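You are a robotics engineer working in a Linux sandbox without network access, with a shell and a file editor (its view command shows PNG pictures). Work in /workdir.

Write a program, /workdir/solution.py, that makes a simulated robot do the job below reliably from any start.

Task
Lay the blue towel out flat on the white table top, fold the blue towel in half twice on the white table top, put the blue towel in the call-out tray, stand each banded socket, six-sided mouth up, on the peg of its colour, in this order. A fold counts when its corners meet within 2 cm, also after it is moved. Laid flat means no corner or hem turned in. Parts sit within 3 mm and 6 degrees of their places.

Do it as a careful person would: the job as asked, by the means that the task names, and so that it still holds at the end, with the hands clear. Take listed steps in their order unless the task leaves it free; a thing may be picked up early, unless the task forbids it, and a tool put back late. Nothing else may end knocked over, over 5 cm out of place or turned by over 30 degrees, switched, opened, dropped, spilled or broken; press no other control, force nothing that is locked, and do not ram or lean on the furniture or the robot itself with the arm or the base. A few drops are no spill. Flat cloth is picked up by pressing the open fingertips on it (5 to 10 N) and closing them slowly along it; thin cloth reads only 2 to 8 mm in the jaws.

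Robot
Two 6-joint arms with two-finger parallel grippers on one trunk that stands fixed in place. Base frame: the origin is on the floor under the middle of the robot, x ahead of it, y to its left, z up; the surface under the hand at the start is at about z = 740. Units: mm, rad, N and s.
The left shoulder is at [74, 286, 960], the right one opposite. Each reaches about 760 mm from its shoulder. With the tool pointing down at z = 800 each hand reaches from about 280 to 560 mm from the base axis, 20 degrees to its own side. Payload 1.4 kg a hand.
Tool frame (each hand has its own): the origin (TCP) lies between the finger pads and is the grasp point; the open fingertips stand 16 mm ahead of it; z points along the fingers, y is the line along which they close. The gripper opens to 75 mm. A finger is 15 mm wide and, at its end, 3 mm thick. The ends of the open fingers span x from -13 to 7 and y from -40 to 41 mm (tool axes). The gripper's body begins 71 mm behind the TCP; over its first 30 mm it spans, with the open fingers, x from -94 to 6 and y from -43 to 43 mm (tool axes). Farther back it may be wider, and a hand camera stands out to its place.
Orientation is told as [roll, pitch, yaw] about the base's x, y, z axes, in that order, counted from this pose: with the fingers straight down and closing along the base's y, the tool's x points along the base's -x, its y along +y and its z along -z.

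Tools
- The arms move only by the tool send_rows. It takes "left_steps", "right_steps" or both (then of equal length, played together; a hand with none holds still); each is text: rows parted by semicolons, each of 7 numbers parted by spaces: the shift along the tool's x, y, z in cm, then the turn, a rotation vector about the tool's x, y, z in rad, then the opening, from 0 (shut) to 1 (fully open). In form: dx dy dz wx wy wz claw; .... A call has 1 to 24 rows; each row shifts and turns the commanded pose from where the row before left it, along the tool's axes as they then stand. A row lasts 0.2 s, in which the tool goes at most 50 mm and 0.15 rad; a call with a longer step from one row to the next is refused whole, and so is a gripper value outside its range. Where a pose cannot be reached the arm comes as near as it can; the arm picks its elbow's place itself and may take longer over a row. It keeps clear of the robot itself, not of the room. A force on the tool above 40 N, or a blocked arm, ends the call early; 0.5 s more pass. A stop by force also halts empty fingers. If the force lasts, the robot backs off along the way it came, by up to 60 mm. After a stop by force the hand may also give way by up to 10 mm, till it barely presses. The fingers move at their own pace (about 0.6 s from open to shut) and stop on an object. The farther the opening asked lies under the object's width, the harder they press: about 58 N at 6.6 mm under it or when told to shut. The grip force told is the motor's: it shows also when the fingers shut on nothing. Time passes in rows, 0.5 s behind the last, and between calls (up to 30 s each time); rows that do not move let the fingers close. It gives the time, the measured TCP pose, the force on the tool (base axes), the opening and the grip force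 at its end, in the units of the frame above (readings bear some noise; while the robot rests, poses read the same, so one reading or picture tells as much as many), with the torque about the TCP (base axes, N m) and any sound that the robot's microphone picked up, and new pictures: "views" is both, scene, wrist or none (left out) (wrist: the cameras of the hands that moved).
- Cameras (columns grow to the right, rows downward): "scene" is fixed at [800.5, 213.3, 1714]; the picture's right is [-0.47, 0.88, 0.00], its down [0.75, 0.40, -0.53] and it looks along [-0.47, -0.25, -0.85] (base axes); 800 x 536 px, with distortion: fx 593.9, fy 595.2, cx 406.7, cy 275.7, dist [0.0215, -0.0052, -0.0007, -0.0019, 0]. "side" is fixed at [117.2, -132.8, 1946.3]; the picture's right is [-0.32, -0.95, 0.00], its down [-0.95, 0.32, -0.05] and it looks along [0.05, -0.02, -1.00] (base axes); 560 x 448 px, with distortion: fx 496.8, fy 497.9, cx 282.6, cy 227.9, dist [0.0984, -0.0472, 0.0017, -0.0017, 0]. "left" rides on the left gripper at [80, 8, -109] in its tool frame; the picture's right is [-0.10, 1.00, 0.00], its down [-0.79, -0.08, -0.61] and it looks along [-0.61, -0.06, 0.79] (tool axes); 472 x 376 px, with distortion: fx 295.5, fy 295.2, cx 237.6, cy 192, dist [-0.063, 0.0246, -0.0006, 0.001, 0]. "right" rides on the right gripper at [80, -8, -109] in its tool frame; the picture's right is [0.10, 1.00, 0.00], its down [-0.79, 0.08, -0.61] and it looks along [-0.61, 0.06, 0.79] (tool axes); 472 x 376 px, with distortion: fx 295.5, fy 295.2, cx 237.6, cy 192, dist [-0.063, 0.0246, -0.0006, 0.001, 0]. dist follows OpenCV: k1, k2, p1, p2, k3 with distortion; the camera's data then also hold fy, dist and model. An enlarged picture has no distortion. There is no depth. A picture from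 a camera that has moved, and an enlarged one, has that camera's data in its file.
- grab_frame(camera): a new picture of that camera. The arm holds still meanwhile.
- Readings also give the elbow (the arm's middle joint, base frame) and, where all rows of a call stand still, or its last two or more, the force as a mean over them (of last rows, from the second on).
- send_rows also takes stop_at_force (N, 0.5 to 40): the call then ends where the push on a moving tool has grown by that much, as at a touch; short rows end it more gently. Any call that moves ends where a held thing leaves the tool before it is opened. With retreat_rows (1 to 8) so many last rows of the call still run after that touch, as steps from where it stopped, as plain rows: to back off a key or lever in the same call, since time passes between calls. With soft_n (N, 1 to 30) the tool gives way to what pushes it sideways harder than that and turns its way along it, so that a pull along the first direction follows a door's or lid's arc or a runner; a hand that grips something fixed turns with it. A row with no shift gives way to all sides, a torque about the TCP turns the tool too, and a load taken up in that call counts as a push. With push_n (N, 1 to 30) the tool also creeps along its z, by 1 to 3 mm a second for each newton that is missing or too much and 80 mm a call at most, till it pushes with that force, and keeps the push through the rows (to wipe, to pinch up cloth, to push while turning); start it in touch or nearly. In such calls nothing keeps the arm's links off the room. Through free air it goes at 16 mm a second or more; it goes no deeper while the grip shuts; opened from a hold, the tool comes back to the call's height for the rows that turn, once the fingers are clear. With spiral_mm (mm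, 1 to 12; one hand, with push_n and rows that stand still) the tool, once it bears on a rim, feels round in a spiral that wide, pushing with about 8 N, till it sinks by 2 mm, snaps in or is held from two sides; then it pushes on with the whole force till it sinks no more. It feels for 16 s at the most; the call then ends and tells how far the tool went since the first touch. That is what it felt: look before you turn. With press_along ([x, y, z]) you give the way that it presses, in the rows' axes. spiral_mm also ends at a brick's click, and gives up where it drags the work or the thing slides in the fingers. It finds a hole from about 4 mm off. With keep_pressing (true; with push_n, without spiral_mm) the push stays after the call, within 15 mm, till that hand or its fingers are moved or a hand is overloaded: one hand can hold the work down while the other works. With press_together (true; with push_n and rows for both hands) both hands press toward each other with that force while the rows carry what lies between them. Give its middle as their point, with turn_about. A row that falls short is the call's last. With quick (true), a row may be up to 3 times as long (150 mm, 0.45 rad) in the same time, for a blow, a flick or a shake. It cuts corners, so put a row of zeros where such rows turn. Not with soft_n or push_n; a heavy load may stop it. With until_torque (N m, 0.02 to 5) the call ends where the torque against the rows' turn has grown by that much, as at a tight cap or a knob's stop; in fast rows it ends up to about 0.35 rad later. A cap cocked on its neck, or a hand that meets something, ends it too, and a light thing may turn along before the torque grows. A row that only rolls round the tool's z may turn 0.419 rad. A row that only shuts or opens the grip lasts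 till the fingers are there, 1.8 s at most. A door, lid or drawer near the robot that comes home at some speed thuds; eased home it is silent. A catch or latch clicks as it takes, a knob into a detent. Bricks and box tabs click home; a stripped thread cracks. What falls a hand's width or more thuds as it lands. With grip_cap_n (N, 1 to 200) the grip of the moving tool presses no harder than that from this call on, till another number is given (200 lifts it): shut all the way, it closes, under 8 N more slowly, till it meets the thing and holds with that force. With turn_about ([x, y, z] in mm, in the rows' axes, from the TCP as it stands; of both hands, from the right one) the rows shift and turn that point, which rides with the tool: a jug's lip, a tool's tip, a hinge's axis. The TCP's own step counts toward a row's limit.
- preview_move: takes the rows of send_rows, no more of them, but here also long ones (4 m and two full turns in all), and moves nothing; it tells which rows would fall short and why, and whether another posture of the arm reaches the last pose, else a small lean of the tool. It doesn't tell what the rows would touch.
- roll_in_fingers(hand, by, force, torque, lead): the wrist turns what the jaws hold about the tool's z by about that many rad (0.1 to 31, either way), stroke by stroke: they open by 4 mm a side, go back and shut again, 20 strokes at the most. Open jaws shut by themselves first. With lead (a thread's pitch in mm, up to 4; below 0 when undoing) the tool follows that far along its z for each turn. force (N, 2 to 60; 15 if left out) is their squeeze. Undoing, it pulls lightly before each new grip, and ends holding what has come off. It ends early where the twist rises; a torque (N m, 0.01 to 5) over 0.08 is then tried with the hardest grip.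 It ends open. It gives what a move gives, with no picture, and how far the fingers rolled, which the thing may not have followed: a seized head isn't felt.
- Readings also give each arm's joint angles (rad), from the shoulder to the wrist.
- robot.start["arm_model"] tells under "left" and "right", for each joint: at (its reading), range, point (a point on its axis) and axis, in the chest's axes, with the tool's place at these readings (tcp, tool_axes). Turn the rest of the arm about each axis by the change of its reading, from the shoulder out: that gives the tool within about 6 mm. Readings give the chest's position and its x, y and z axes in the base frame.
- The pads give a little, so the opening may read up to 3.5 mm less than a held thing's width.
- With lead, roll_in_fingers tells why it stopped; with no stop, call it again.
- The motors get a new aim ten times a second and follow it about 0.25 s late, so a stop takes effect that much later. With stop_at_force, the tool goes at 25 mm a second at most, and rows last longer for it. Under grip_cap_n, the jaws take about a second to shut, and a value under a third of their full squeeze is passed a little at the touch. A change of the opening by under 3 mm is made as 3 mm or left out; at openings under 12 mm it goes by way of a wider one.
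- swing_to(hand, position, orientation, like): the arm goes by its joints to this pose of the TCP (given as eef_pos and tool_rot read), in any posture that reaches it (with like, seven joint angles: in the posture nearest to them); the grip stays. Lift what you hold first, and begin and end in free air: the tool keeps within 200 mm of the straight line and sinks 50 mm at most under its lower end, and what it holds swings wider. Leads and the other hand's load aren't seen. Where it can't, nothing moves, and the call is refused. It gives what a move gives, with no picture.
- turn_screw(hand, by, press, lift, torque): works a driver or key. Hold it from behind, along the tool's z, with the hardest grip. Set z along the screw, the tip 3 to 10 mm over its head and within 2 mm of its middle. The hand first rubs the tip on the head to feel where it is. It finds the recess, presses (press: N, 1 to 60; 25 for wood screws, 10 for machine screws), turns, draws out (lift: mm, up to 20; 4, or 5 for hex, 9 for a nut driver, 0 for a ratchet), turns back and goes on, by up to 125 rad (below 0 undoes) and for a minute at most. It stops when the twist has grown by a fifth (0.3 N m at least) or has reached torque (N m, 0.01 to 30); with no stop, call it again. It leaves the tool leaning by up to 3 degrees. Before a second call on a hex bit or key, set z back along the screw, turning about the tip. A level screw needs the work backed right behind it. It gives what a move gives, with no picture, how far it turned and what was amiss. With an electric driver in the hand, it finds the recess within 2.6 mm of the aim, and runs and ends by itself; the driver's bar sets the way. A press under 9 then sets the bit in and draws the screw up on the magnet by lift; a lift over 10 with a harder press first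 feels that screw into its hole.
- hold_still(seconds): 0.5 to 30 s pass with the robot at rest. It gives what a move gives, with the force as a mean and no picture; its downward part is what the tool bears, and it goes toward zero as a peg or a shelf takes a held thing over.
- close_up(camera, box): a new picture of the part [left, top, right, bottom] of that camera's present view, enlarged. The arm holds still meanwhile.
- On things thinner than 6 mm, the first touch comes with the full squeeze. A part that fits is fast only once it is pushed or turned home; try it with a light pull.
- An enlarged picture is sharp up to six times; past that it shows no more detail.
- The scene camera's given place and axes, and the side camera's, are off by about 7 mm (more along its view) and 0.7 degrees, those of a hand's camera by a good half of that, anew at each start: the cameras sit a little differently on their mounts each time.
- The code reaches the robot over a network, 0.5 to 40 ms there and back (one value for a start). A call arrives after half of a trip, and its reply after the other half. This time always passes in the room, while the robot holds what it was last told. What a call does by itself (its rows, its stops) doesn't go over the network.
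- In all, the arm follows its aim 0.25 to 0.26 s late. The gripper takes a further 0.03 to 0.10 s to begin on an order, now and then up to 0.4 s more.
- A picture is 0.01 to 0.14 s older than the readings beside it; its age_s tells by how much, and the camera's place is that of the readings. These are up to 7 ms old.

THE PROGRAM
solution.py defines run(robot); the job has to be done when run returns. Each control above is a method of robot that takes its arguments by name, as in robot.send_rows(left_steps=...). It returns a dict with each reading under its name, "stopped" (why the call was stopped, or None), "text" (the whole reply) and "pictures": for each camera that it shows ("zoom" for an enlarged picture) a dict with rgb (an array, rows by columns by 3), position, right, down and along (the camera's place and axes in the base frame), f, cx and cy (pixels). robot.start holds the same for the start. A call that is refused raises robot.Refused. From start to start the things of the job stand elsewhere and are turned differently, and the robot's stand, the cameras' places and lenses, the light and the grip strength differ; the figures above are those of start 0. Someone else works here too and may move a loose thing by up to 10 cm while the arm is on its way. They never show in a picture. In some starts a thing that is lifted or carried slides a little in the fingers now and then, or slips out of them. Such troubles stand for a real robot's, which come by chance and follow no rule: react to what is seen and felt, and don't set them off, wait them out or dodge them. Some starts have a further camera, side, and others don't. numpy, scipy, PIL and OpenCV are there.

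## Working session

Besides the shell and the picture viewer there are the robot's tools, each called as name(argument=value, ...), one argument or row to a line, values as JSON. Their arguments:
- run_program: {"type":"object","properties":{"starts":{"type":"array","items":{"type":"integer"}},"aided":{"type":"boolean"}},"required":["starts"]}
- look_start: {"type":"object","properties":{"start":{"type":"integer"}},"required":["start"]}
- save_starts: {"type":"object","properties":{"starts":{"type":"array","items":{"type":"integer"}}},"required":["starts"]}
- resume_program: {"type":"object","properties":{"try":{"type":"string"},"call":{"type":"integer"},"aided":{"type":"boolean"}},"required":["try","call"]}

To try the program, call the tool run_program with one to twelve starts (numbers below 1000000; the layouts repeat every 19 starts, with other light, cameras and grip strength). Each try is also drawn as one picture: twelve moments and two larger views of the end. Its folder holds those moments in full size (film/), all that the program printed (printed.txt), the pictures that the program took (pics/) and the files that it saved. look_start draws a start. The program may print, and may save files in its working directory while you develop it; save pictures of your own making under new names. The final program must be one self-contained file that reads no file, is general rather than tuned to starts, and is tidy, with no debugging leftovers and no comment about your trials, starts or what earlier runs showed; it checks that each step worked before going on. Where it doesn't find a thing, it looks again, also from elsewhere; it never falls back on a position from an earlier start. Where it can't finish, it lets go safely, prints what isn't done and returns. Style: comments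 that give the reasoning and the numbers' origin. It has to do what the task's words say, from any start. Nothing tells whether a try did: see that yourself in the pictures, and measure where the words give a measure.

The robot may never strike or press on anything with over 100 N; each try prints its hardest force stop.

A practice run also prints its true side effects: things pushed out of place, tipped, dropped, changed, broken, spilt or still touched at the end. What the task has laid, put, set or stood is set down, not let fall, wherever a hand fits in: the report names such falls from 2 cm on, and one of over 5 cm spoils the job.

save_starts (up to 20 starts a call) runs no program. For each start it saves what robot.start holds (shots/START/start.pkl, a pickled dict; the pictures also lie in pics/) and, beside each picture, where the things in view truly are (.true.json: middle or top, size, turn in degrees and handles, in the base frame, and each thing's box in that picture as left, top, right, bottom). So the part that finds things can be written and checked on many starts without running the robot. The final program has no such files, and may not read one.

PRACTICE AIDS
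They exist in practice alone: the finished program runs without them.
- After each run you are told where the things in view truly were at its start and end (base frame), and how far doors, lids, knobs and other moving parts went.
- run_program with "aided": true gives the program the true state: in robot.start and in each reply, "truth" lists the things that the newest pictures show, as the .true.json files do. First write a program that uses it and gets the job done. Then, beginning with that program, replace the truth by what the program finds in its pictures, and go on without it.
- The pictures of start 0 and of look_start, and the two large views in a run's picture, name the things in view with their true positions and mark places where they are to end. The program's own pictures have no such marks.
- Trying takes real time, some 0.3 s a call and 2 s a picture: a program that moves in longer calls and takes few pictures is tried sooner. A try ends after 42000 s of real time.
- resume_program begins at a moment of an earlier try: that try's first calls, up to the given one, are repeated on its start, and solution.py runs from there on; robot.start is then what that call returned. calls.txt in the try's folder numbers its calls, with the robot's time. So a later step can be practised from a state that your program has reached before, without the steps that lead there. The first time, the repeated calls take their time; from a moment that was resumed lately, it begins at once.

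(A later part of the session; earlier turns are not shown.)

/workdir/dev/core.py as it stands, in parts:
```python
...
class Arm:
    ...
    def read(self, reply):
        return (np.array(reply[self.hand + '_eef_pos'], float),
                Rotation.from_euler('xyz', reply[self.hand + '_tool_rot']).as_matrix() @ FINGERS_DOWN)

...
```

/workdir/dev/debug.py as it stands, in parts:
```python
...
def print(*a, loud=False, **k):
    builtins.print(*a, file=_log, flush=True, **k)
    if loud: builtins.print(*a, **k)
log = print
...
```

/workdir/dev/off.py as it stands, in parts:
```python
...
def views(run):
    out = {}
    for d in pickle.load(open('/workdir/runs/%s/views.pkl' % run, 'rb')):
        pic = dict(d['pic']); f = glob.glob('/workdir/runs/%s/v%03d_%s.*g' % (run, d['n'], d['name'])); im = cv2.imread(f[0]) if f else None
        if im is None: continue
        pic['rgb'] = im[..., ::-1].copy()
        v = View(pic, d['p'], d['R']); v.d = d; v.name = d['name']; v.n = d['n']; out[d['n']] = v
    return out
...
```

```bash
cd /workdir/dev; cat c2.py; python3 s4.py 131 147 | cut -c1-150; python3 s3.py 131 147
```

```text
"""c2.py cols size half RUN:n ... : crops round the towel"""
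from off import *
cols, size, half = map(int, sys.argv[1:4]); out = []; cache = {}
for a in sys.argv[4:]:
    run, n = a.split(':'); V = cache.setdefault(run, None) or views(run); cache[run] = V; v = V[int(n)]
    b = blueness(v) > 0.2; lab, k = ndimage.label(b); c = v.d['corners']
    u = v.pixels(c.mean(0)) if c is not None else v.size / 2
    sizes = np.bincount(lab.ravel()); cand = [j for j in range(1, k + 1) if sizes[j] > 1500]
    j = min(cand, key=lambda j: np.abs(np.argwhere(lab == j)[:, ::-1] - u).sum(1).min()); P = np.argwhere(lab == j)[:, ::-1]
    m = (P.min(0) + P.max(0)) / 2; h = np.ptp(P, axis=0).max() / 2 * half / 100; s = size / 2 / h
    im = cv2.warpAffine(v.rgb, np.array([[s, 0, size / 2 - s * m[0]], [0, s, size * .4 - s * m[1]]]), (size, int(size * .8)), flags=cv2.INTER_CUBIC)
    cv2.putText(im, a, (5, 15), 0, .5, (255, 255, 0), 1); out.append(im)
while len(out) % cols: out.append(out[0] * 0)
save('a.png', np.vstack([np.hstack(out[k:k + cols]) for k in range(0, len(out), cols)]))
147/49:219 pinch2 -29,8,4 o2.3 over -2,10,-40 far 197 down 13,3,-11 181>218
147/57:665 pinch1 -24,16,0 o2.3 over -2,12,-15 far 193 down -6,11,-10 187>257
147/57:494 pinch1 -7,14,1 o2.9 over 16,5,-35 far 210 down 13,8,-11 187>184
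147/89:331 pinch1 -20,13,-3 o2.3 over -6,10,-40 far 203 down -5,16,-11 189>185
147/83:665 pinch2 -33,7,-3 o2.2 over -0,7,-38 far 205 down -5,11,-11 190>192
147/89:275 pinch1 -20,7,-3 o2.3 over -8,9,-38 far 202 down -4,4,-12 193>193
147/57:410 pinch1 -8,8,0 o2.1 over 12,-2,-39 far 216 down 7,-21,-11 193>193
147/50:263 pinch1 -46,17,1 o2.2 over -17,24,-15 far 141 down -24,24,-8 193>197
147/38:291 pinch1 -12,40,1 o2.3 over 10,36,14 far 208 down 10,36,15 194>280
131/66:329 pinch1 -8,10,-1 o1.8 over -1,4,-14 far 199 down -1,4,-11 194>269
147/50:438 pinch1 -29,17,1 o2.3 over -13,23,-29 far 199 down -14,23,-9 199>193
131/89:272 pinch1 -20,14,-2 o2.3 over -19,13,-37 far 197 down -16,18,-11 199>187
131/42:444 pinch1 -7,8,4 o2.1 over 11,10,-10 far 222 down 11,12,-9 202>239
147/49:605 pinch1 -24,22,4 o2.3 over 1,18,-9 far 210 down -2,19,-5 202>244
131/42:260 pinch1 -6,11,3 o2.1 over 12,21,-10 far 227 down 11,19,-10 203>258
131/57:242 pinch2 -23,16,1 o2.3 over 7,10,-28 far 205 down -5,5,-9 204>289
131/89:197 pinch1 -19,5,-2 o2.6 over -22,4,-34 far 202 down -20,10,-12 208>203
147/83:281 pinch1 -26,5,-2 o2.2 over 1,13,-17 far 224 down -1,7,-10 209>229
147/57:328 pinch1 -26,10,-2 o12.0 over -0,8,-21 far 213 down -12,9,-9 211>212
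131/66:432 pinch2 -23,15,1 o2.1 over 7,22,-16 far 228 down 5,18,-10 211>277
147/43:437 pinch1 -19,4,-1 o2.7 over 1,11,-19 far 222 down -2,4,-10 214>274
147/48:343 pinch1 -21,21,-1 o2.2 over -2,17,-16 far 216 down -5,16,-11 214>273
147/50:524 pinch1 -24,19,1 o2.3 over -18,14,-31 far 195 down -33,9,-12 214>230
131/42:580 pinch1 -12,6,4 o2.1 over 5,13,-11 far 232 down 5,13,-10 215>279
147/49:153 pinch1 -28,15,5 o2.3 over -0,14,-10 far 228 down -1,16,-9 215>261
147/43:342 pinch1 -35,5,-2 o2.4 over -4,7,-22 far 214 down -16,10,-9 216>261
131/42:168 pinch1 -20,16,3 o2.3 over 3,16,-12 far 223 down 2,16,-11 216>275
147/41:529 pinch1 -38,10,0 o2.2 over -6,8,-20 far 219 down -16,10,-9 217>259
131/81:409 pinch1 -21,12,10 o2.2 over -0,10,5 far 223 down -3,11,6 218>279
131/83:334 pinch1 -20,6,-3 o2.2 over 4,16,-16 far 226 down -1,10,-11 218>250
131/83:436 pinch1 -14,9,-2 o2.2 over 6,13,-18 far 223 down 0,12,-12 218>276
147/43:255 pinch1 -37,4,-1 o2.4 over -2,7,-22 far 224 down -16,9,-11 219>244
147/83:595 pinch1 -17,6,-3 o2.2 over 5,17,-20 far 221 down -17,19,-12 220>220
131/40:570 pinch1 -31,10,0 o2.2 over 3,8,-20 far 228 down -9,7,-10 220>295
147/89:557 pinch1 -34,18,0 o2.3 over -12,17,-16 far 195 down -18,17,-10 221>277
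131/60:172 pinch1 -35,12,-1 o2.3 over -4,11,-20 far 227 down -12,12,-12 223>294
131/57:179 pinch1 -22,15,4 o2.1 over -1,10,-15 far 230 down -2,10,-12 223>293
147/57:241 pinch1 -26,13,0 o2.3 over 0,11,-17 far 231 down -7,11,-9 223>237
147/44:510 pinch1 -33,10,0 o2.2 over -8,11,-14 far 224 down -13,12,-9 224>296
147/40:236 pinch1 -32,13,1 o2.2 over -7,12,-15 far 225 down -12,14,-9 224>294
131/83:582 pinch1 -35,10,-1 o2.2 over -10,10,-18 far 208 down -16,10,-8 225>282
147/57:182 pinch1 -30,7,1 o2.1 over 0,11,-15 far 231 down -4,11,-10 225>292
147/43:197 pinch1 -37,10,-1 o2.2 over -13,10,-19 far 217 down -16,11,-13 225>287
147/57:275 pinch1 -25,8,-2 o2.3 over -5,11,-15 far 232 down -5,10,-11 226>248
131/72:210 pinch1 -33,11,2 o2.6 over -4,10,-17 far 228 down -10,10,-11 226>296
147/38:348 pinch1 -20,6,16 o2.3 over -9,7,-8 far 227 down -10,8,0 226>277
131/40:484 pinch1 -30,11,6 o2.2 over -6,10,-14 far 226 down -11,10,-8 227>292
147/41:442 pinch1 -35,15,2 o2.2 over -9,12,-20 far 224 down -17,13,-11 227>272
147/43:307 pinch1 -37,3,-3 o2.4 over -4,11,-21 far 224 down -15,13,-11 228>295
147/50:381 pinch1 -44,14,1 o2.3 over -13,15,-18 far 217 down -22,14,-10 228>294
147/41:492 pinch1 -33,7,0 o2.2 over -4,9,-20 far 228 down -17,11,-11 229>276
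147/83:204 pinch1 -33,17,-3 o2.2 over -12,14,-21 far 218 down -19,14,-10 230>289
147/89:512 pinch1 -34,22,-1 o2.3 over -14,20,-18 far 218 down -21,19,-8 230>289
131/83:281 pinch1 -34,9,-3 o2.2 over -9,11,-16 far 220 down -13,11,-11 230>285
147/47:300 pinch1 -29,10,-1 o2.2 over -6,13,-16 far 235 down -9,13,-11 232>295
147/48:402 pinch1 -22,-8,16 o2.2 over -8,-5,-28 far 217 down -20,2,2 232>281
131/72:154 pinch1 -27,19,2 o2.2 over -6,11,-15 far 221 down -10,13,-10 232>292
131/71:247 pinch1 -39,16,1 o2.2 over -8,13,-18 far 217 down -19,14,-9 232>294
131/40:312 pinch1 -25,12,11 o2.2 over -9,12,-14 far 228 down -12,11,-9 233>293
131/40:653 pinch1 -27,12,8 o2.2 over -7,9,-14 far 227 down -11,9,-9 233>293
131/83:657 pinch1 -35,16,1 o2.2 over -11,19,-18 far 222 down -17,18,-11 234>283
131/89:146 pinch1 -38,13,-2 o2.3 over -13,11,-19 far 217 down -21,11,-9 235>290
147/41:213 pinch1 -35,11,0 o2.2 over -3,13,-20 far 229 down -14,15,-11 236>296
147/40:324 pinch1 -30,13,1 o2.2 over -6,13,-16 far 231 down -11,13,-10 236>297
147/41:156 pinch1 -33,9,12 o2.2 over -5,11,-21 far 227 down -17,12,-11 236>295
147/47:219 pinch1 -24,13,6 o2.4 over 0,10,-21 far 233 down -11,10,-10 237>294
131/40:397 pinch1 -29,10,0 o2.2 over -0,9,-20 far 231 down -11,8,-9 237>295
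147/47:412 pinch1 -28,10,-1 o2.4 over -2,12,-20 far 233 down -11,12,-10 238>295
131_start40 17:235>294|12:233>293  15:226>270|11:237>295  18:234>295|11:227>292  16:227>293|9:220>295  16:224>264|11:233>293
131_start42 14:236>285|-2:216>275  13:228>295|-11:203>258  12:228>245|-11:202>239  9:226>297|-5:215>279
131_start47 
131_start50 
131_start57 17:231>272|2:223>293  16:230>294|5:204>289
131_start60 19:241>294|12:223>294
131_start66 16:233>295|1:194>269  14:225>286|-5:211>277
131_start71 18:222>285|19:232>294
131_start72 18:237>287|10:232>292  14:228>295|10:226>296
131_start81 15:139>174|-3:115>144  -2:213>283|3:218>279
131_start83 2:218>275|13:230>285  17:229>285|1:218>250  34:188>246|-0:218>276  15:178>183|16:225>282  -20:168>219|17:234>283
131_start89 22:251>294|21:235>290  2:230>221|20:208>203  -2:202>257|16:199>187
131 l good when down 20 of 27 opened 15
131 r good when down 14 of 27 opened 14
147_start38 17:235>284>295|-10:194>240>280  16:243>298>293|10:226>236>277
147_start40 17:234>282>294|12:224>267>294  17:235>279>296|11:236>281>297
147_start41 16:240>281>297|17:236>286>295  19:247>285>292|14:236>284>296  7:97>142>145|16:136>180>227  17:238>285>297|17:227>269>272  35:244>292>296|17:229>264>276  52:238>281>293|16:217>261>259
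147_start43 2:220>276>279|16:225>273>287  11:202>253>291|16:219>211>244  8:206>263>290|15:228>274>295  -11:146>132>158|16:216>258>261  17:231>268>285|2:214>258>274
147_start44 10:31>83>93|21:154>182>279  13:225>274>287|13:224>269>296
147_start47 18:244>286>293|11:237>279>294  16:238>280>289|9:232>277>295  16:242>274>278|11:238>282>295
147_start48 17:243>284>295|5:214>258>273  18:243>277>294|20:232>269>281
147_start49 24:239>286>295|1:215>260>261  17:205>196>197|-13:181>215>218  6:178>241>266|2:202>248>244
147_start50 -3:199>245>270|-31:65>77>91  -2:58>59>62|24:193>197>197  13:226>222>269|22:228>288>294  18:216>270>269|14:199>198>193  11:216>262>270|33:214>222>230  28:217>281>279|-17:112>120>120
147_start57 16:238>286>294|4:225>269>292  15:224>264>273|7:223>225>237  17:239>289>295|5:226>231>248  35:227>263>268|12:211>212>212  8:202>206>205|-7:193>193>193  17:233>281>293|-13:187>182>184  34:222>262>284|6:187>227>257
147_start83 20:240>283>293|19:230>275>289  3:217>266>285|1:209>203>229  13:229>290>294|17:220>221>220  20:242>292>292|5:190>192>192
147_start89 3:201>256>259|4:193>192>193  1:236>284>295|5:189>186>185  36:240>283>289|33:138>136>138  29:217>219>225|21:230>292>289  -71:92>92>94|18:221>269>277
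147 l good when down 30 of 47 opened 25
147 r good when down 21 of 47 opened 15
```

```bash
cd /workdir/dev; cat off.py | head -30; for x in 147_start49:219 147_start89:275 131_start89:197 147_start83:281 147_start57:241 131_start83:334; do r=${x%:*}; n=${x#*:}; python3 - <<EOF
import pickle
V=pickle.load(open('../runs/$r/views.pkl','rb'))
print('$r', [(v['n'],v['name']) for v in V if $n-62<=v['n']<=$n+12])
EOF
done
```

```text
import sys, pickle, glob, json
sys.path.insert(0, '/workdir/dev')
from core import *
np.set_printoptions(suppress=True, linewidth=200, precision=1)
def fmt(a, n=0):
    a = np.round(np.asarray(a, float), n)
    return str((a.astype(int) if n == 0 else a).tolist()).replace(' ', '')
import core
core.fmt = fmt; core.Q = {}; core.log = lambda *a, **k: None
def views(run):
    out = {}
    for d in pickle.load(open('/workdir/runs/%s/views.pkl' % run, 'rb')):
        pic = dict(d['pic']); f = glob.glob('/workdir/runs/%s/v%03d_%s.*g' % (run, d['n'], d['name'])); im = cv2.imread(f[0]) if f else None
        if im is None: continue
        pic['rgb'] = im[..., ::-1].copy()
        v = View(pic, d['p'], d['R']); v.d = d; v.name = d['name']; v.n = d['n']; out[d['n']] = v
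    return out
def start(n): return pickle.load(open('/workdir/shots/%d/start.pkl' % n, 'rb'))
def save(name, rgb): cv2.imwrite('/workdir/tmp/' + name, np.clip(np.nan_to_num(rgb), 0, 255).astype(np.uint8)[..., ::-1])
def rig_of(run):
    s = pickle.load(open('/workdir/runs/%s/state.pkl' % run, 'rb')); rig = Rig.__new__(Rig); rig.arms = {}; rig.jaws = {h: 75.0 for h in HANDS}
    for h in HANDS:
        a = Arm.__new__(Arm); a.hand = h; a.error, a.mount = s['arms'][h]; rig.arms[h] = a
    shop = Shop.__new__(Shop); shop.rig, shop.rail = rig, Rail(*s['rail']); rig.ground = shop.ground
    shop.edge = TableEdge.__new__(TableEdge); vars(shop.edge).update(s['edge']); shop.lane = Lane.__new__(Lane); vars(shop.lane).update(s['lane']); shop.sockets = dict(s['sockets']); shop.bay_filling = 10.0
    return rig, shop, s
147_start49 [(158, 'scene'), (165, 'scene'), (166, 'side'), (170, 'left'), (173, 'right'), (182, 'scene'), (190, 'scene'), (191, 'side'), (195, 'left'), (198, 'right'), (208, 'right'), (216, 'scene'), (219, 'scene'), (221, 'scene'), (224, 'scene'), (231, 'scene')]
147_start89 [(213, 'scene'), (221, 'scene'), (222, 'side'), (226, 'left'), (229, 'right'), (239, 'left'), (248, 'scene'), (256, 'scene'), (257, 'side'), (261, 'left'), (264, 'right'), (273, 'scene'), (275, 'scene'), (277, 'scene'), (280, 'scene'), (287, 'scene')]
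131_start89 [(144, 'scene'), (146, 'scene'), (148, 'scene'), (154, 'scene'), (155, 'side'), (159, 'left'), (162, 'right'), (171, 'scene'), (178, 'scene'), (179, 'side'), (183, 'left'), (186, 'right'), (195, 'scene'), (197, 'scene'), (199, 'scene'), (205, 'scene'), (206, 'side')]
147_start83 [(221, 'left'), (224, 'right'), (235, 'scene'), (236, 'side'), (240, 'left'), (243, 'right'), (252, 'scene'), (260, 'scene'), (261, 'side'), (265, 'left'), (268, 'right'), (279, 'scene'), (281, 'scene'), (283, 'scene'), (286, 'scene'), (293, 'scene')]
147_start57 [(179, 'scene'), (182, 'scene'), (184, 'scene'), (187, 'scene'), (194, 'scene'), (195, 'side'), (199, 'left'), (202, 'right'), (211, 'scene'), (219, 'scene'), (220, 'side'), (224, 'left'), (227, 'right'), (238, 'scene'), (241, 'scene'), (243, 'scene'), (246, 'scene'), (253, 'scene')]
131_start83 [(279, 'scene'), (281, 'scene'), (283, 'scene'), (289, 'scene'), (290, 'side'), (294, 'left'), (297, 'right'), (308, 'scene'), (315, 'scene'), (316, 'side'), (320, 'left'), (323, 'right'), (332, 'scene'), (334, 'scene'), (336, 'scene'), (342, 'scene'), (343, 'side')]
```

```bash
cd /workdir/dev; python3 c2.py 4 420 125 147_start49:166 147_start49:182 147_start49:191 147_start49:190 131_start89:155 131_start89:171 131_start89:179 131_start89:178 147_start83:236 147_start83:252 147_start83:261 147_start83:260 131_start83:290 131_start83:308 131_start83:316 131_start83:315
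```

```text
Traceback (most recent call last):
  File "/workdir/dev/c2.py", line 9, in <module>
    j = min(cand, key=lambda j: np.abs(np.argwhere(lab == j)[:, ::-1] - u).sum(1).min()); P = np.argwhere(lab == j)[:, ::-1]
ValueError: min() iterable argument is empty
```

View /workdir/tmp/a.png

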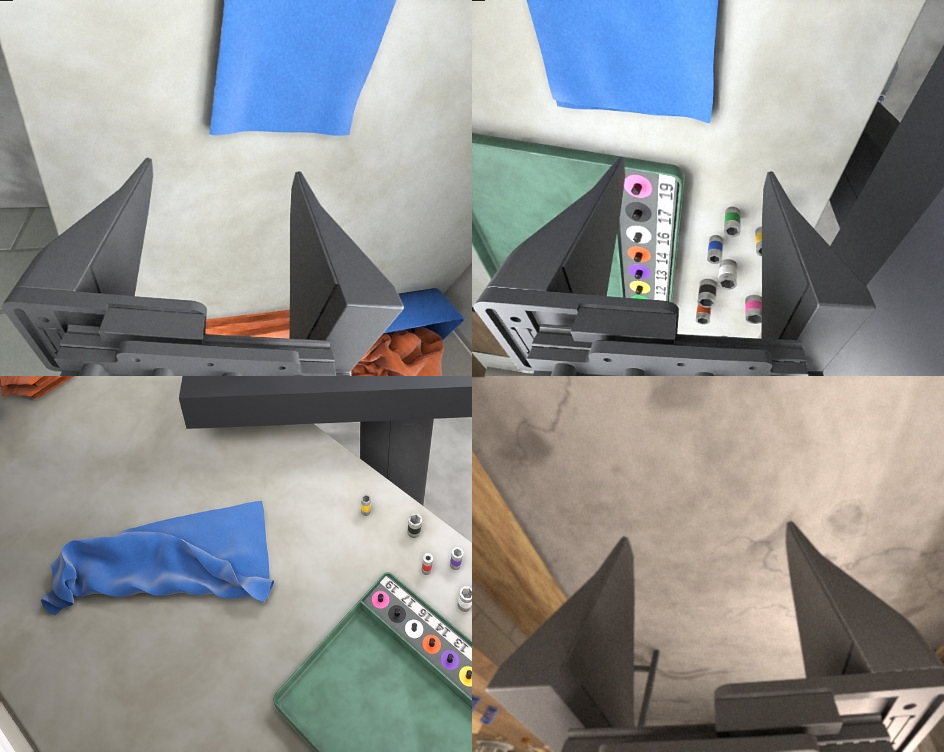

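```bash
cd /workdir/dev; sed -i 's/if sizes\[j\] > 1500\]/if sizes[j] > 1500] or [int(sizes[1:].argmax()) + 1 if k else 0]/; s/blueness(v) > 0.2;/blueness(v) > 0.13;/' c2.py; python3 c2.py 4 420 125 147_start49:166 147_start49:182 147_start49:191 147_start49:190 131_start89:155 131_start89:171 131_start89:179 131_start89:178 147_start83:236 147_start83:252 147_start83:261 147_start83:260 131_start83:290 131_start83:308 131_start83:316 131_start83:315 && echo ok
```

```text
ok
```

View /workdir/tmp/a.png

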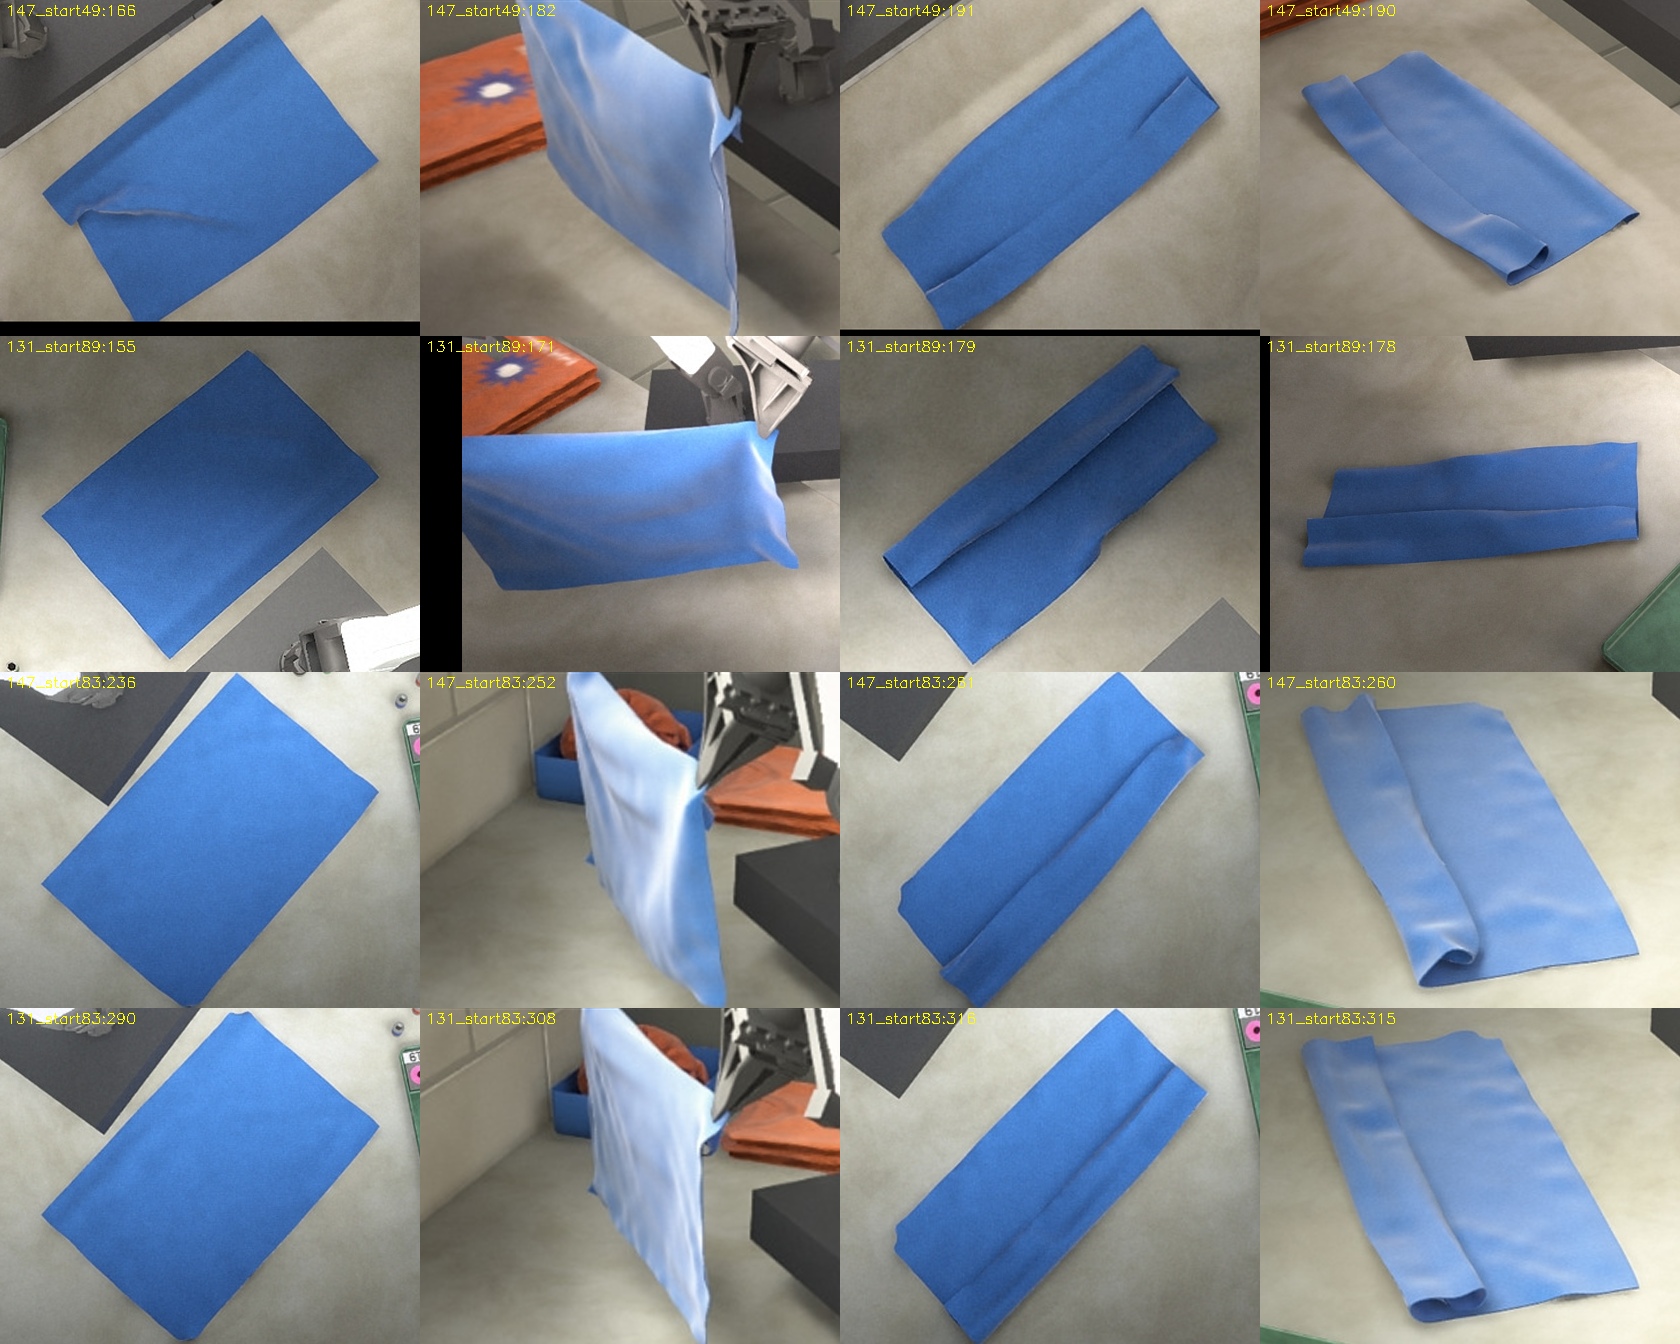

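```bash
cd /workdir/dev; cat > s7.py <<'EOF'
"""near-flat rejected states: view numbers"""
import glob, re, sys, pickle, numpy as np
for run in sys.argv[1:]:
  for d in sorted(glob.glob('/workdir/runs/%s_start*' % run)):
    L = open(d + '/log.txt').read().split('\n'); V = {v['n']: v['name'] for v in pickle.load(open(d + '/views.pkl', 'rb'))}; kind = ''
    for l in L:
        if l.startswith('survey at'): n = int(l.split()[2])
        if l.startswith('     towel'): top = l.split()[2], l.split()[4]
        if l.startswith('LAY'): kind = l.split()[1][0]
        if l.startswith('flat?'):
            a = l.split()
            if float(a[5]) > 0.87 and V.get(n) == 'side' and max(eval(a[3])) >= 10: print('%s:%d' % (d[-11:], n), kind, a[5], a[3], a[7], top)
            kind = 'w'
EOF
python3 s7.py 131 147
```

```text
131_start57:188 i 0.973 [-1,0,-1,21] [2,2,5,2] ('0.97', '757.0')
131_start57:684 i 0.879 [3,29,3,23] [13,1,5,3] ('0.88', '766.0')
131_start83:343 i 0.886 [13,35,1,17] [4,4,5,13] ('0.89', '769.0')
131_start83:361 w 0.907 [8,28,1,16] [2,7,5,14] ('0.91', '766.0')
131_start83:363 w 0.907 [8,29,1,16] [2,7,5,14] ('0.91', '766.0')
131_start83:445 i 0.949 [1,1,6,33] [4,13,3,11] ('0.96', '757.0')
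131_start83:447 w 0.949 [1,1,6,32] [3,14,3,11] ('0.96', '757.0')
131_start83:455 o 0.949 [1,1,7,32] [3,13,3,11] ('0.96', '757.0')
131_start83:463 o 0.949 [1,1,7,32] [3,14,3,11] ('0.96', '757.0')
131_start83:666 i 0.885 [3,16,4,38] [3,5,12,2] ('0.89', '768.0')
131_start83:684 w 0.880 [1,21,7,40] [3,4,13,1] ('0.89', '766.0')
147_start38:361 i 0.973 [5,13,2,2] [1,6,2,4] ('0.97', '756.0')
147_start41:226 i 0.988 [13,0,0,2] [2,4,2,5] ('1.0', '751.0')
147_start41:228 w 0.989 [13,0,0,2] [2,4,3,5] ('1.0', '751.0')
147_start41:237 o 0.989 [13,0,0,2] [3,4,2,5] ('1.0', '751.0')
147_start41:455 i 0.980 [0,23,0,0] [1,3,1,1] ('0.99', '755.0')
147_start41:474 w 0.987 [-2,12,1,0] [1,2,1,1] ('1.0', '753.0')
147_start41:505 i 0.916 [5,22,-1,19] [5,4,1,1] ('0.93', '766.0')
147_start41:507 w 0.916 [5,22,0,20] [5,4,1,1] ('0.93', '766.0')
147_start41:542 i 0.930 [-5,34,0,10] [6,2,2,1] ('0.96', '757.0')
147_start41:544 w 0.929 [-5,34,0,10] [6,2,2,1] ('0.96', '757.0')
147_start43:268 i 0.928 [1,43,0,3] [2,6,4,6] ('0.93', '767.0')
147_start43:287 w 0.981 [-1,17,0,0] [1,4,3,6] ('0.98', '756.0')
147_start43:289 w 0.981 [-1,17,0,0] [1,3,3,6] ('0.98', '756.0')
147_start43:320 i 0.931 [11,1,-1,4] [4,8,2,7] ('0.94', '776.0')
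147_start43:322 w 0.931 [10,1,-1,4] [4,8,3,6] ('0.94', '776.0')
147_start43:452 w 0.938 [4,9,2,10] [5,12,2,8] ('0.94', '761.0')
147_start49:166 i 0.959 [-1,28,-1,2] [0,4,5,1] ('0.96', '762.0')
147_start49:618 i 0.917 [1,31,0,14] [12,5,23,3] ('0.91', '762.0')
147_start50:394 i 0.965 [3,2,0,23] [1,3,3,4] ('0.96', '759.0')
147_start50:537 i 0.883 [0,50,-3,18] [8,1,1,1] ('0.88', '766.0')
147_start50:546 w 0.883 [0,50,-3,18] [8,1,1,2] ('0.88', '766.0')
147_start57:254 i 0.876 [2,55,-2,22] [0,4,4,3] ('0.88', '763.0')
147_start57:256 w 0.877 [1,55,-2,23] [1,5,4,3] ('0.88', '763.0')
147_start57:288 i 0.931 [8,43,0,3] [0,5,2,3] ('0.93', '764.0')
147_start57:307 w 0.982 [-1,17,-1,0] [1,3,2,3] ('0.99', '756.0')
147_start57:309 w 0.982 [-1,17,-1,0] [0,3,2,3] ('0.99', '756.0')
147_start57:507 i 0.878 [18,57,-1,2] [2,1,4,5] ('0.88', '762.0')
147_start57:526 w 0.891 [13,54,0,4] [1,0,3,5] ('0.9', '758.0')
147_start57:528 w 0.892 [13,53,0,4] [1,1,3,5] ('0.9', '758.0')
147_start57:678 i 0.953 [-1,28,2,3] [14,2,7,3] ('0.95', '763.0')
147_start83:608 i 0.904 [17,59,2,4] [4,7,5,2] ('0.91', '760.0')
147_start83:610 w 0.904 [19,59,2,4] [4,6,5,2] ('0.91', '760.0')
147_start89:344 i 0.882 [21,65,0,4] [2,7,3,2] ('0.89', '774.0')
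147_start89:363 w 0.890 [13,59,0,3] [1,7,2,2] ('0.9', '761.0')
147_start89:525 i 0.907 [16,6,6,49] [8,1,6,5] ('0.92', '766.0')
147_start89:527 w 0.907 [15,6,6,49] [9,1,7,5] ('0.92', '766.0')
```

```bash
cd /workdir/dev; python3 c2.py 4 440 108 131_start57:187 131_start83:360 131_start83:444 147_start41:225 147_start41:454 147_start41:473 147_start41:541 147_start43:267 147_start43:286 147_start49:165 147_start50:393 147_start57:253 147_start57:287 147_start57:306 147_start57:677 147_start89:524 && echo ok
```

```text
ok
```

View /workdir/tmp/a.png

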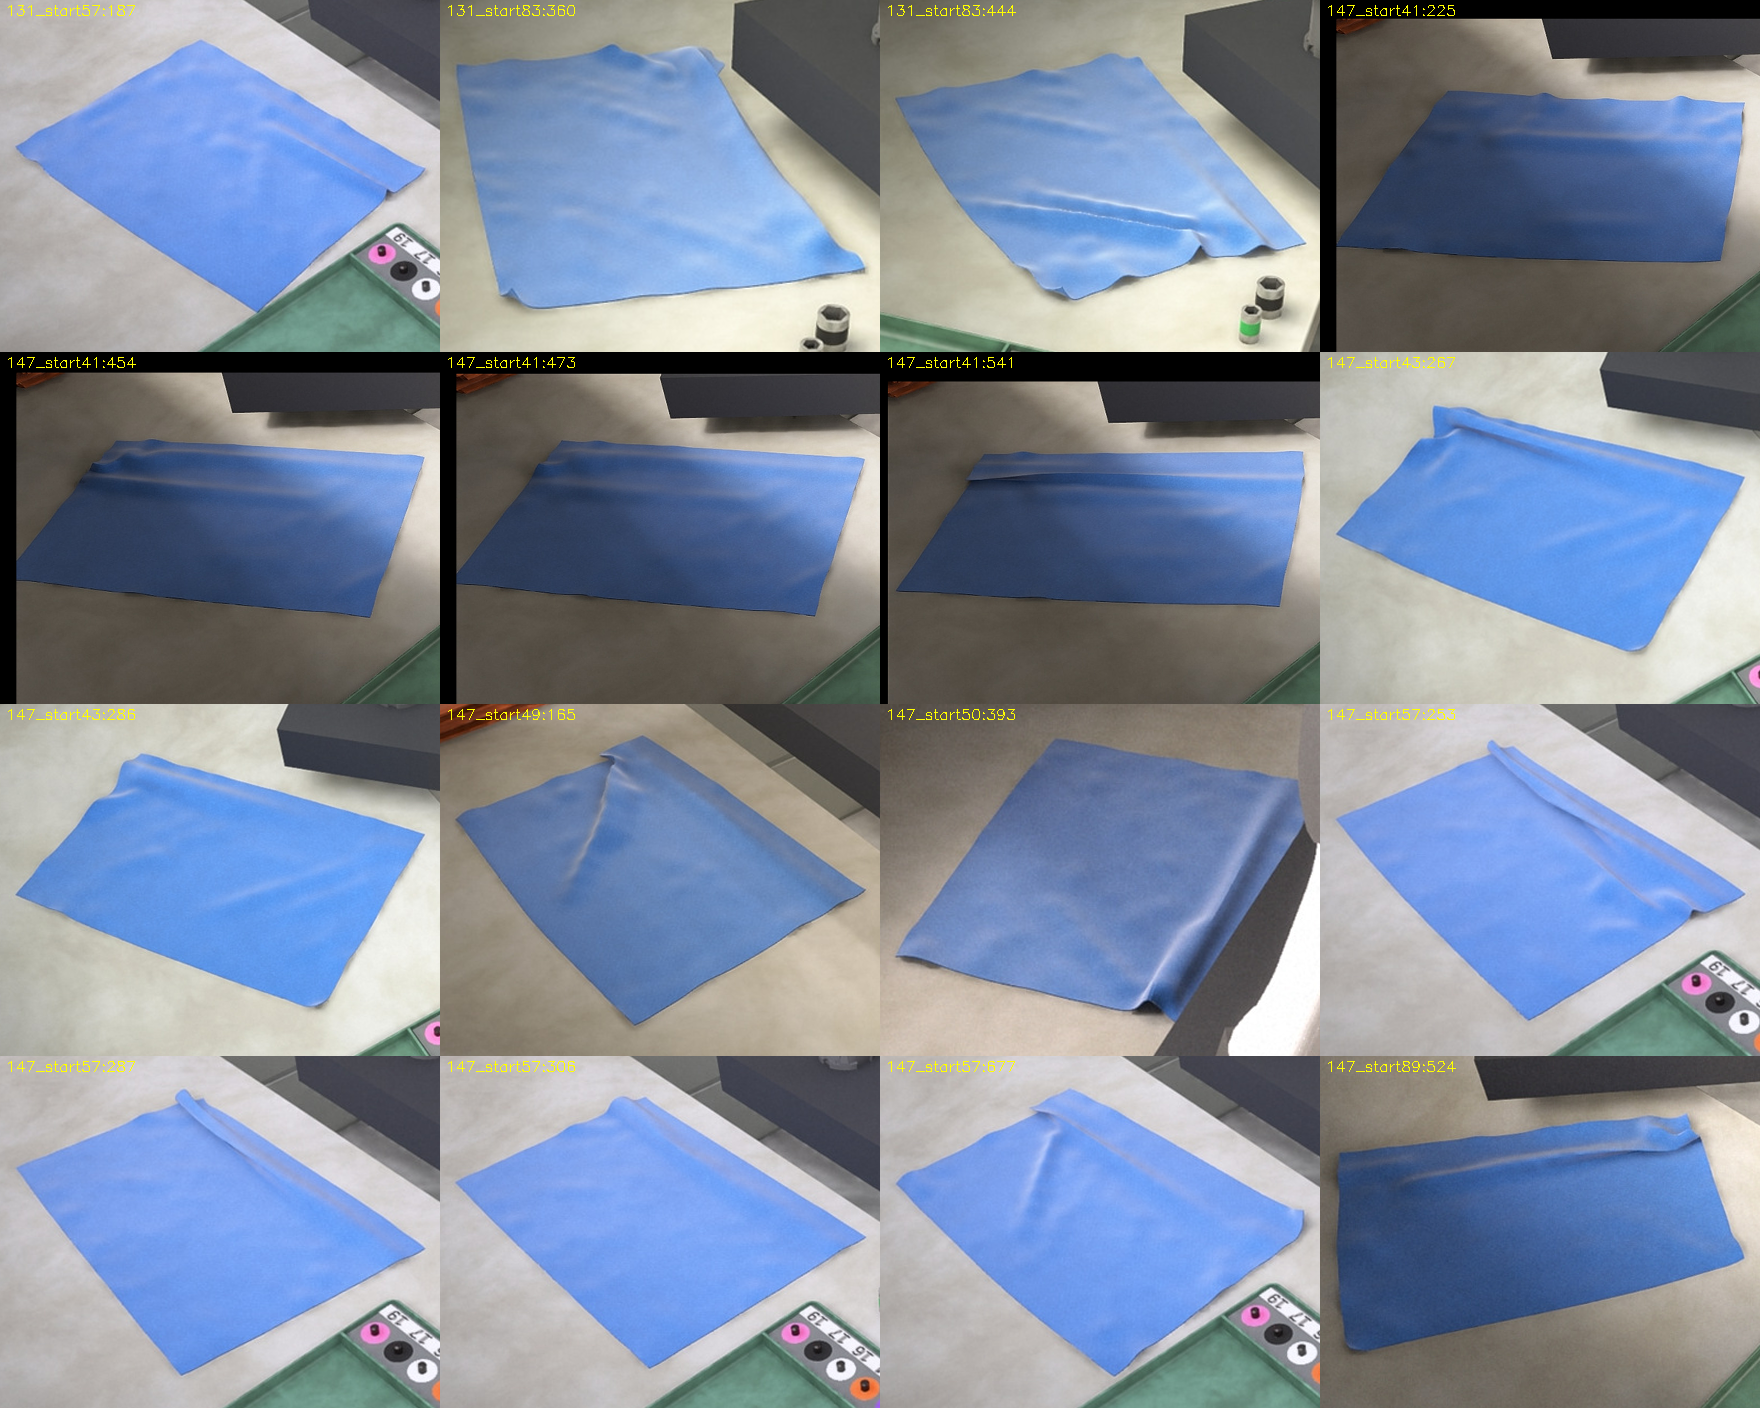

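```bash
cd /workdir; cat src/30_rig.py | sed -n 95,334p
```

```text
    def pose(self, hand):
        p, R = self.arms[hand].true_pose(self.joints(hand))
        return p + R @ FINGER_END, R

    def tip(self, hand):
        return self.pose(hand)[0]

    def axes(self, hand):
        return self.pose(hand)[1]

    def opening(self, hand):
        return self.reply[hand + '_opening']

    def joints_at(self, hand, tip, R):
        return self.arms[hand].motor_joints(tip - R @ FINGER_END, R)

    def room(self, hand, tip, R, opening=FULL_OPENING):
        """How freely the hand takes the pose: rad to a joint's stop, with 100 mm to chest or table counted as 1."""
        q = self.joints_at(hand, tip, R)
        joints = min((q - JOINT_LOW).min(), (JOINT_HIGH - q).min())
        if joints < 0:
            return joints
        points, guard = hull(tip, R), np.inf
        if points[:, 0].min() < GUARDED[1, 0] + 100:  # the robot goes by its motors' readings
            guard = guard_gap(*motor_pose(hand, q))
        mast = dist(tip - 257 * R[:, 2], [0, 0]) - 130  # the wrist must stay off the post between the shoulders
        shoulder = min(dist(part[part[:, 2] < 1050], SHOULDER[hand]).min(initial=200) - least  # and the hand off its arm's foot
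                       for part, least in ((points, 70), (hull(tip, R, JAW_SLIDES), 97)))
        low = np.vstack([points, hull(tip, R, FINGER_BASES + np.sign(FINGER_BASES) * [0, opening / 2, 0])])
        gap = min(guard, chest_gap(points).min(), (low[:, 2] - self.ground(low)).min(), mast, shoulder)
        return min(joints, gap / 100)

    def body(self, hand, tip, R):
        """Points all along the arm and round the hand."""
        points, _ = chain(hand, self.joints_at(hand, tip, R))
        return np.vstack([np.linspace(a, b, 5) for a, b in zip(points, points[1:])] + [hull(tip, R)])

    def arm_gap(self, poses):
        """Between the two arms. Under some 45 mm the robot holds them back, and does not tell."""
        left, right = (self.body(hand, *(poses.get(hand) or self.pose(hand))) for hand in HANDS)
        return np.linalg.norm(left[:, None] - right, axis=-1).min()

    def leg(self, hand, begin, end, count):
        """Motor joints along a straight line, or along an even joint move if the line leaves the reach."""
        parts = np.arange(1, count + 1) / count
        line = np.array([self.joints_at(hand, *pose_between(begin, end, share)) for share in parts])
        first = self.joints_at(hand, *begin)
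        jumps = np.abs(np.diff(np.vstack([first, line]), axis=0)).max()
        if (line > JOINT_LOW).all() and (line < JOINT_HIGH).all() and jumps < 0.5:
            return line
        return first + parts[:, None] * (np.clip(line[-1], JOINT_LOW + 0.02, JOINT_HIGH - 0.02) - first)

    def move(self, paths, speed=200.0, rest=0):
        """Leads the hands through their poses together, at `speed` mm a second at most.

        Each move starts from the measured pose, so what the soft joints fell short of before is
        made good. Returns why the move ended early, or None.
        """
        paths = {hand: [self.pose(hand)] + [self.within_reach(hand, *pose, margin=0.0) for pose in path] for hand, path in paths.items()}
        poses = {hand: [self.arms[hand].read(self.reply)] for hand in paths}
        for k in range(1, max(map(len, paths.values()))):
            ends = {hand: (path[min(k - 1, len(path) - 1)], path[min(k, len(path) - 1)]) for hand, path in paths.items()}
            count, over = 1, max(max(np.linalg.norm(b[0] - a[0]) / (0.2 * speed),
                                     np.linalg.norm(rotvec(a[1].T @ b[1])) / ROW_TURN) for a, b in ends.values())
            for _ in range(4):  # where the joints lead, the hand goes farther than the straight line
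                count = int(np.clip(np.ceil(count * over), 1, 100))
                legs = {hand: [motor_pose(hand, q) for q in self.leg(hand, *ends[hand], count)] for hand in paths}
                legs = {hand: [skirting(*pose) for pose in leg[:-1]] + leg[-1:] for hand, leg in legs.items()}
                over = max(row_share(a, b) for hand in paths for a, b in zip(poses[hand][-1:] + legs[hand], legs[hand]))
                if over <= 1:
                    break
            for step in range(count):
                parts = int(np.ceil(max(row_share(poses[hand][-1], legs[hand][step]) for hand in paths) + 1e-6))
                for hand in paths:
                    poses[hand] += [pose_between(poses[hand][-1], legs[hand][step], (part + 1) / parts) for part in range(parts)]
        rows = {hand: [row(a, b, self.jaws[hand]) for a, b in zip(chain_, chain_[1:] + chain_[-1:] * rest)] for hand, chain_ in poses.items()}
        for first in range(0, max(map(len, rows.values())), ROWS_PER_CALL):
            stopped = self.send({hand: part[first:first + ROWS_PER_CALL] for hand, part in rows.items()})
            # A row that falls short ends its call unannounced, and later rows would start from the wrong place.
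            off = max(row_share(self.arms[hand].read(self.reply), chain_[:first + ROWS_PER_CALL + 1][-1]) for hand, chain_ in poses.items())
            if stopped or off > 0.7:
                log('FELL SHORT' if not stopped else 'stopped', '%.1f' % off)
                return stopped or FELL_SHORT
        return None

    def send(self, rows, **options):
        self.at_rest = False
        steps = {hand + '_steps': ';'.join(' '.join('%.5f' % v for v in (*row[:6], np.clip(row[6], 0, 1))) for row in part)
                 for hand, part in rows.items()}
        return self.call('send_rows', **steps, **options)['stopped']

    def go(self, hand, tip, R=None, **options):
        return self.move({hand: [(np.asarray(tip, float), self.axes(hand) if R is None else R)]}, **options)

    def shift(self, hands, by, **options):
        hands = [hands] if isinstance(hands, str) else hands
        return self.move({hand: [(self.tip(hand) + by, self.axes(hand))] for hand in hands}, **options)

    def set_jaws(self, hands, openings, **options):
        """One row for each opening (mm) while the hands stand still."""
        hands = [hands] if isinstance(hands, str) else hands
        self.jaws.update({hand: openings[-1] for hand in hands})
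        return self.send({hand: [np.r_[np.zeros(6), o / FULL_OPENING] for o in openings] for hand in hands}, **options)

    def camera_pose(self, name):
        if name in HANDS:
            return self.arms[name].camera_pose(self.joints(name))
        return self.fixed[name].p, self.fixed[name].R

    def steady(self, name):
        """A picture is older than the readings, so a hand's camera must be at rest for its pose to be known."""
        if name in HANDS and not self.at_rest:
            self.call('hold_still', seconds=0.5)
            self.at_rest = True

    def look(self, name):
        self.steady(name)
        picture = self.call('grab_frame', camera=name)['pictures'][name]
        return View(picture, *self.camera_pose(name))

    def outlook(self, name):
        """The camera's present pose and lens, without taking a picture."""
        return View(self.lenses[name].picture, *self.camera_pose(name))

    def outlook_from(self, hand, tip, R):
        place, axes = self.arms[hand].camera_in_tool()
        return View(self.lenses[hand].picture, tip + R @ (place - FINGER_END), R @ axes)

    def lookouts(self, hand, place):
        """Poses on the side of a place, as high as the hand reaches with its fingers nearly down."""
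        bearings = np.clip(heading(place - SHOULDER[hand]), -1.3, 1.3) + np.arange(-1.2, 1.21, 0.2)
        poses = [(at_height(SHOULDER[hand] + reach * toward(bearing), z), rot(np.cross(toward(bearing), UP) * lean) @ aim(bearing + roll))
                 for bearing, roll, (reach, z, lean) in product(bearings, np.arange(-1.8, 1.81, 0.45), LOOKOUTS)]
        return [pose for pose in poses if self.room(hand, *pose) > 0.08]

    def look_at(self, name, points):
        """An enlarged picture that just holds the points, as far as the camera covers them."""
        self.steady(name)
        whole = self.outlook(name)
        uv = np.clip(whole.pixels(points).reshape(-1, 2), 0, whole.size)
        share = np.clip((np.ptp(uv, axis=0) / whole.size).max(), 1 / 6, 1)  # sharp up to six times (task)
        half = share * whole.size / 2
        middle = np.clip((uv.min(0) + uv.max(0)) / 2, half, whole.size - half)
        box = [int(v) for v in np.r_[middle - half, middle + half]]
        picture = self.call('close_up', camera=name, box=box)['pictures']['zoom']
        return View(picture, *self.camera_pose(name))

    def parked(self, hand):
        """Swung out and back, an arm hides nothing of the table, not even from a camera over the robot's back."""
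        yaw = 2.1 if hand == 'left' else -2.1
        return at_height(SHOULDER[hand] + 315 * toward(yaw), 940), aim(yaw)

    def park(self, hands=HANDS):
        """Parks the hands together, one by one if they stop each other, and by their joints if an arm has got stuck."""
        def away(group):
            return [hand for hand in group if np.linalg.norm(self.tip(hand) - self.parked(hand)[0]) > 30]

        for group in [hands] + [[hand] for hand in hands] * 2:
            if away(group):
                self.jaws.update({hand: FULL_OPENING for hand in away(group)})
                self.move({hand: self.way_to(hand, *self.parked(hand)) for hand in away(group)}, speed=240)
        for hand in away(hands):
            self.swing_free(hand)

    def swing_free(self, hand):
        """Near the end of its reach an elbow can snap through and jam, bent the wrong way; only a move by the joints
        undoes that. As it may sink by 50 mm (task), the shoulder alone first lifts a low hand."""
        q, rise = self.joints(hand), int((TABLE_Z + 200 - self.tip(hand)[2]) / 30)
        if rise > 0:
            self.send({hand: [row(motor_pose(hand, q), motor_pose(hand, q - [0, 0.05, 0, 0, 0, 0]), self.jaws[hand])] * rise})
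        tcp, R = motor_pose(hand, self.joints_at(hand, *self.parked(hand)))
        with suppress(self.robot.Refused):
            if self.tip(hand)[2] > TABLE_Z + 60:
                self.call('swing_to', hand=hand, position=tcp.tolist(), like=list(self.robot.start[hand + '_joint angles']),
                          orientation=Rotation.from_matrix(R @ FINGERS_DOWN).as_euler('xyz').tolist())
        log('SWUNG', hand, fmt(self.tip(hand)))

    def way_to(self, hand, tip, R, over=TABLE_Z + 130):
        """Poses that rise, travel and sink. The default height clears even the crumpled towel.

        The travel keeps on an arc round the shoulder, as a straight line could cut the chest.
        """
        now, R0 = self.pose(hand)
        way = []
        if now[2] < over - 15:
            way.append(self.within_reach(hand, at_height(now, over), R0))
        a, b = now - SHOULDER[hand], tip - SHOULDER[hand]
        if abs(wrap(heading(b) - heading(a))) > 0.9:
            q = (self.joints_at(hand, *(way[-1] if way else (now, R0)))
                 + self.joints_at(hand, *self.within_reach(hand, at_height(tip, max(over, tip[2])), R))) / 2
            p, middle = self.arms[hand].true_pose(q)
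            p = p + middle @ FINGER_END
            way.append(self.within_reach(hand, at_height(p, max(p[2], over)), middle))
        if tip[2] < over - 15:
            way.append(self.within_reach(hand, at_height(tip, over), R))
        return way + [(tip, R)]

    def within_reach(self, hand, tip, R, margin=0.08):
        """The pose itself, or one moved off the chest, or with the fingers leaning outward, then raised, then drawn in, as little as needed."""
        for ahead in range(0, 45 if chest_gap(tip) < 100 else 1, 4):
            if self.room(hand, tip + ahead * AHEAD, R, self.jaws[hand]) > margin:
                return tip + ahead * AHEAD, R
        outward = unit(at_height(tip - SHOULDER[hand], 0))
        for short in (0, 25, 50, 100):
            for rise in range(0, 100, 12):
                for lean in np.arange(0, 1.5, 0.05):
                    pose = tip + rise * UP - short * outward, rot(np.cross(outward, UP) * lean) @ R
                    if self.room(hand, *pose, self.jaws[hand]) > margin:
                        return pose
        return tip, R

    def reached(self, hand, tip):
        return np.linalg.norm(self.tip(hand) - tip) < 15  # the soft joints rest up to a centimetre off (task)

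    def clear_of_fingers(self, hand, view, points):
        """Which points the hand's camera sees past its open fingers."""
        place, axes = self.arms[hand].camera_in_tool()
        sight = (points - view.p) @ view.R @ axes.T
        # Where the sight lines pass the fingers' face that is turned to the camera.
        _, y, z = np.moveaxis(place + sight * ((FINGER_APEX[0, 0] - place[0]) / np.minimum(sight[..., :1], -1e-3)), -1, 0)
        return view.shows(points) & ((z > 24) | ((np.abs(y) < 32) & (z > -30)))

    def carry_poses(self, hand, points, yaw):
        """Poses through the points with one yaw, as near to the wanted one as the arm allows."""
        best = (np.inf, None)
        for turn in sorted(np.arange(-3.0, 3.1, 0.2), key=abs):
            poses = [self.within_reach(hand, point, aim(yaw + turn)) for point in points]
            miss = max(np.linalg.norm(pose[0] - point) + 1000 * (self.room(hand, *pose) < 0.05) for pose, point in zip(poses, points))
            best = min(best, (miss + 25 * abs(turn), poses), key=lambda choice: choice[0])
            if best[0] <= 25 * abs(turn) + 5:
                break
        return best[1]

    def least_lean(self, hand, points, yaw):
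        """The least lean with which level jaws reach all the points, or None."""
        for lean in list(np.arange(0, 0.85, 0.05)) + [-0.1, -0.2, -0.3]:
            if all(self.room(hand, point, aim(yaw, lean)) > 0.06 for point in points):
                return lean
        return None
```

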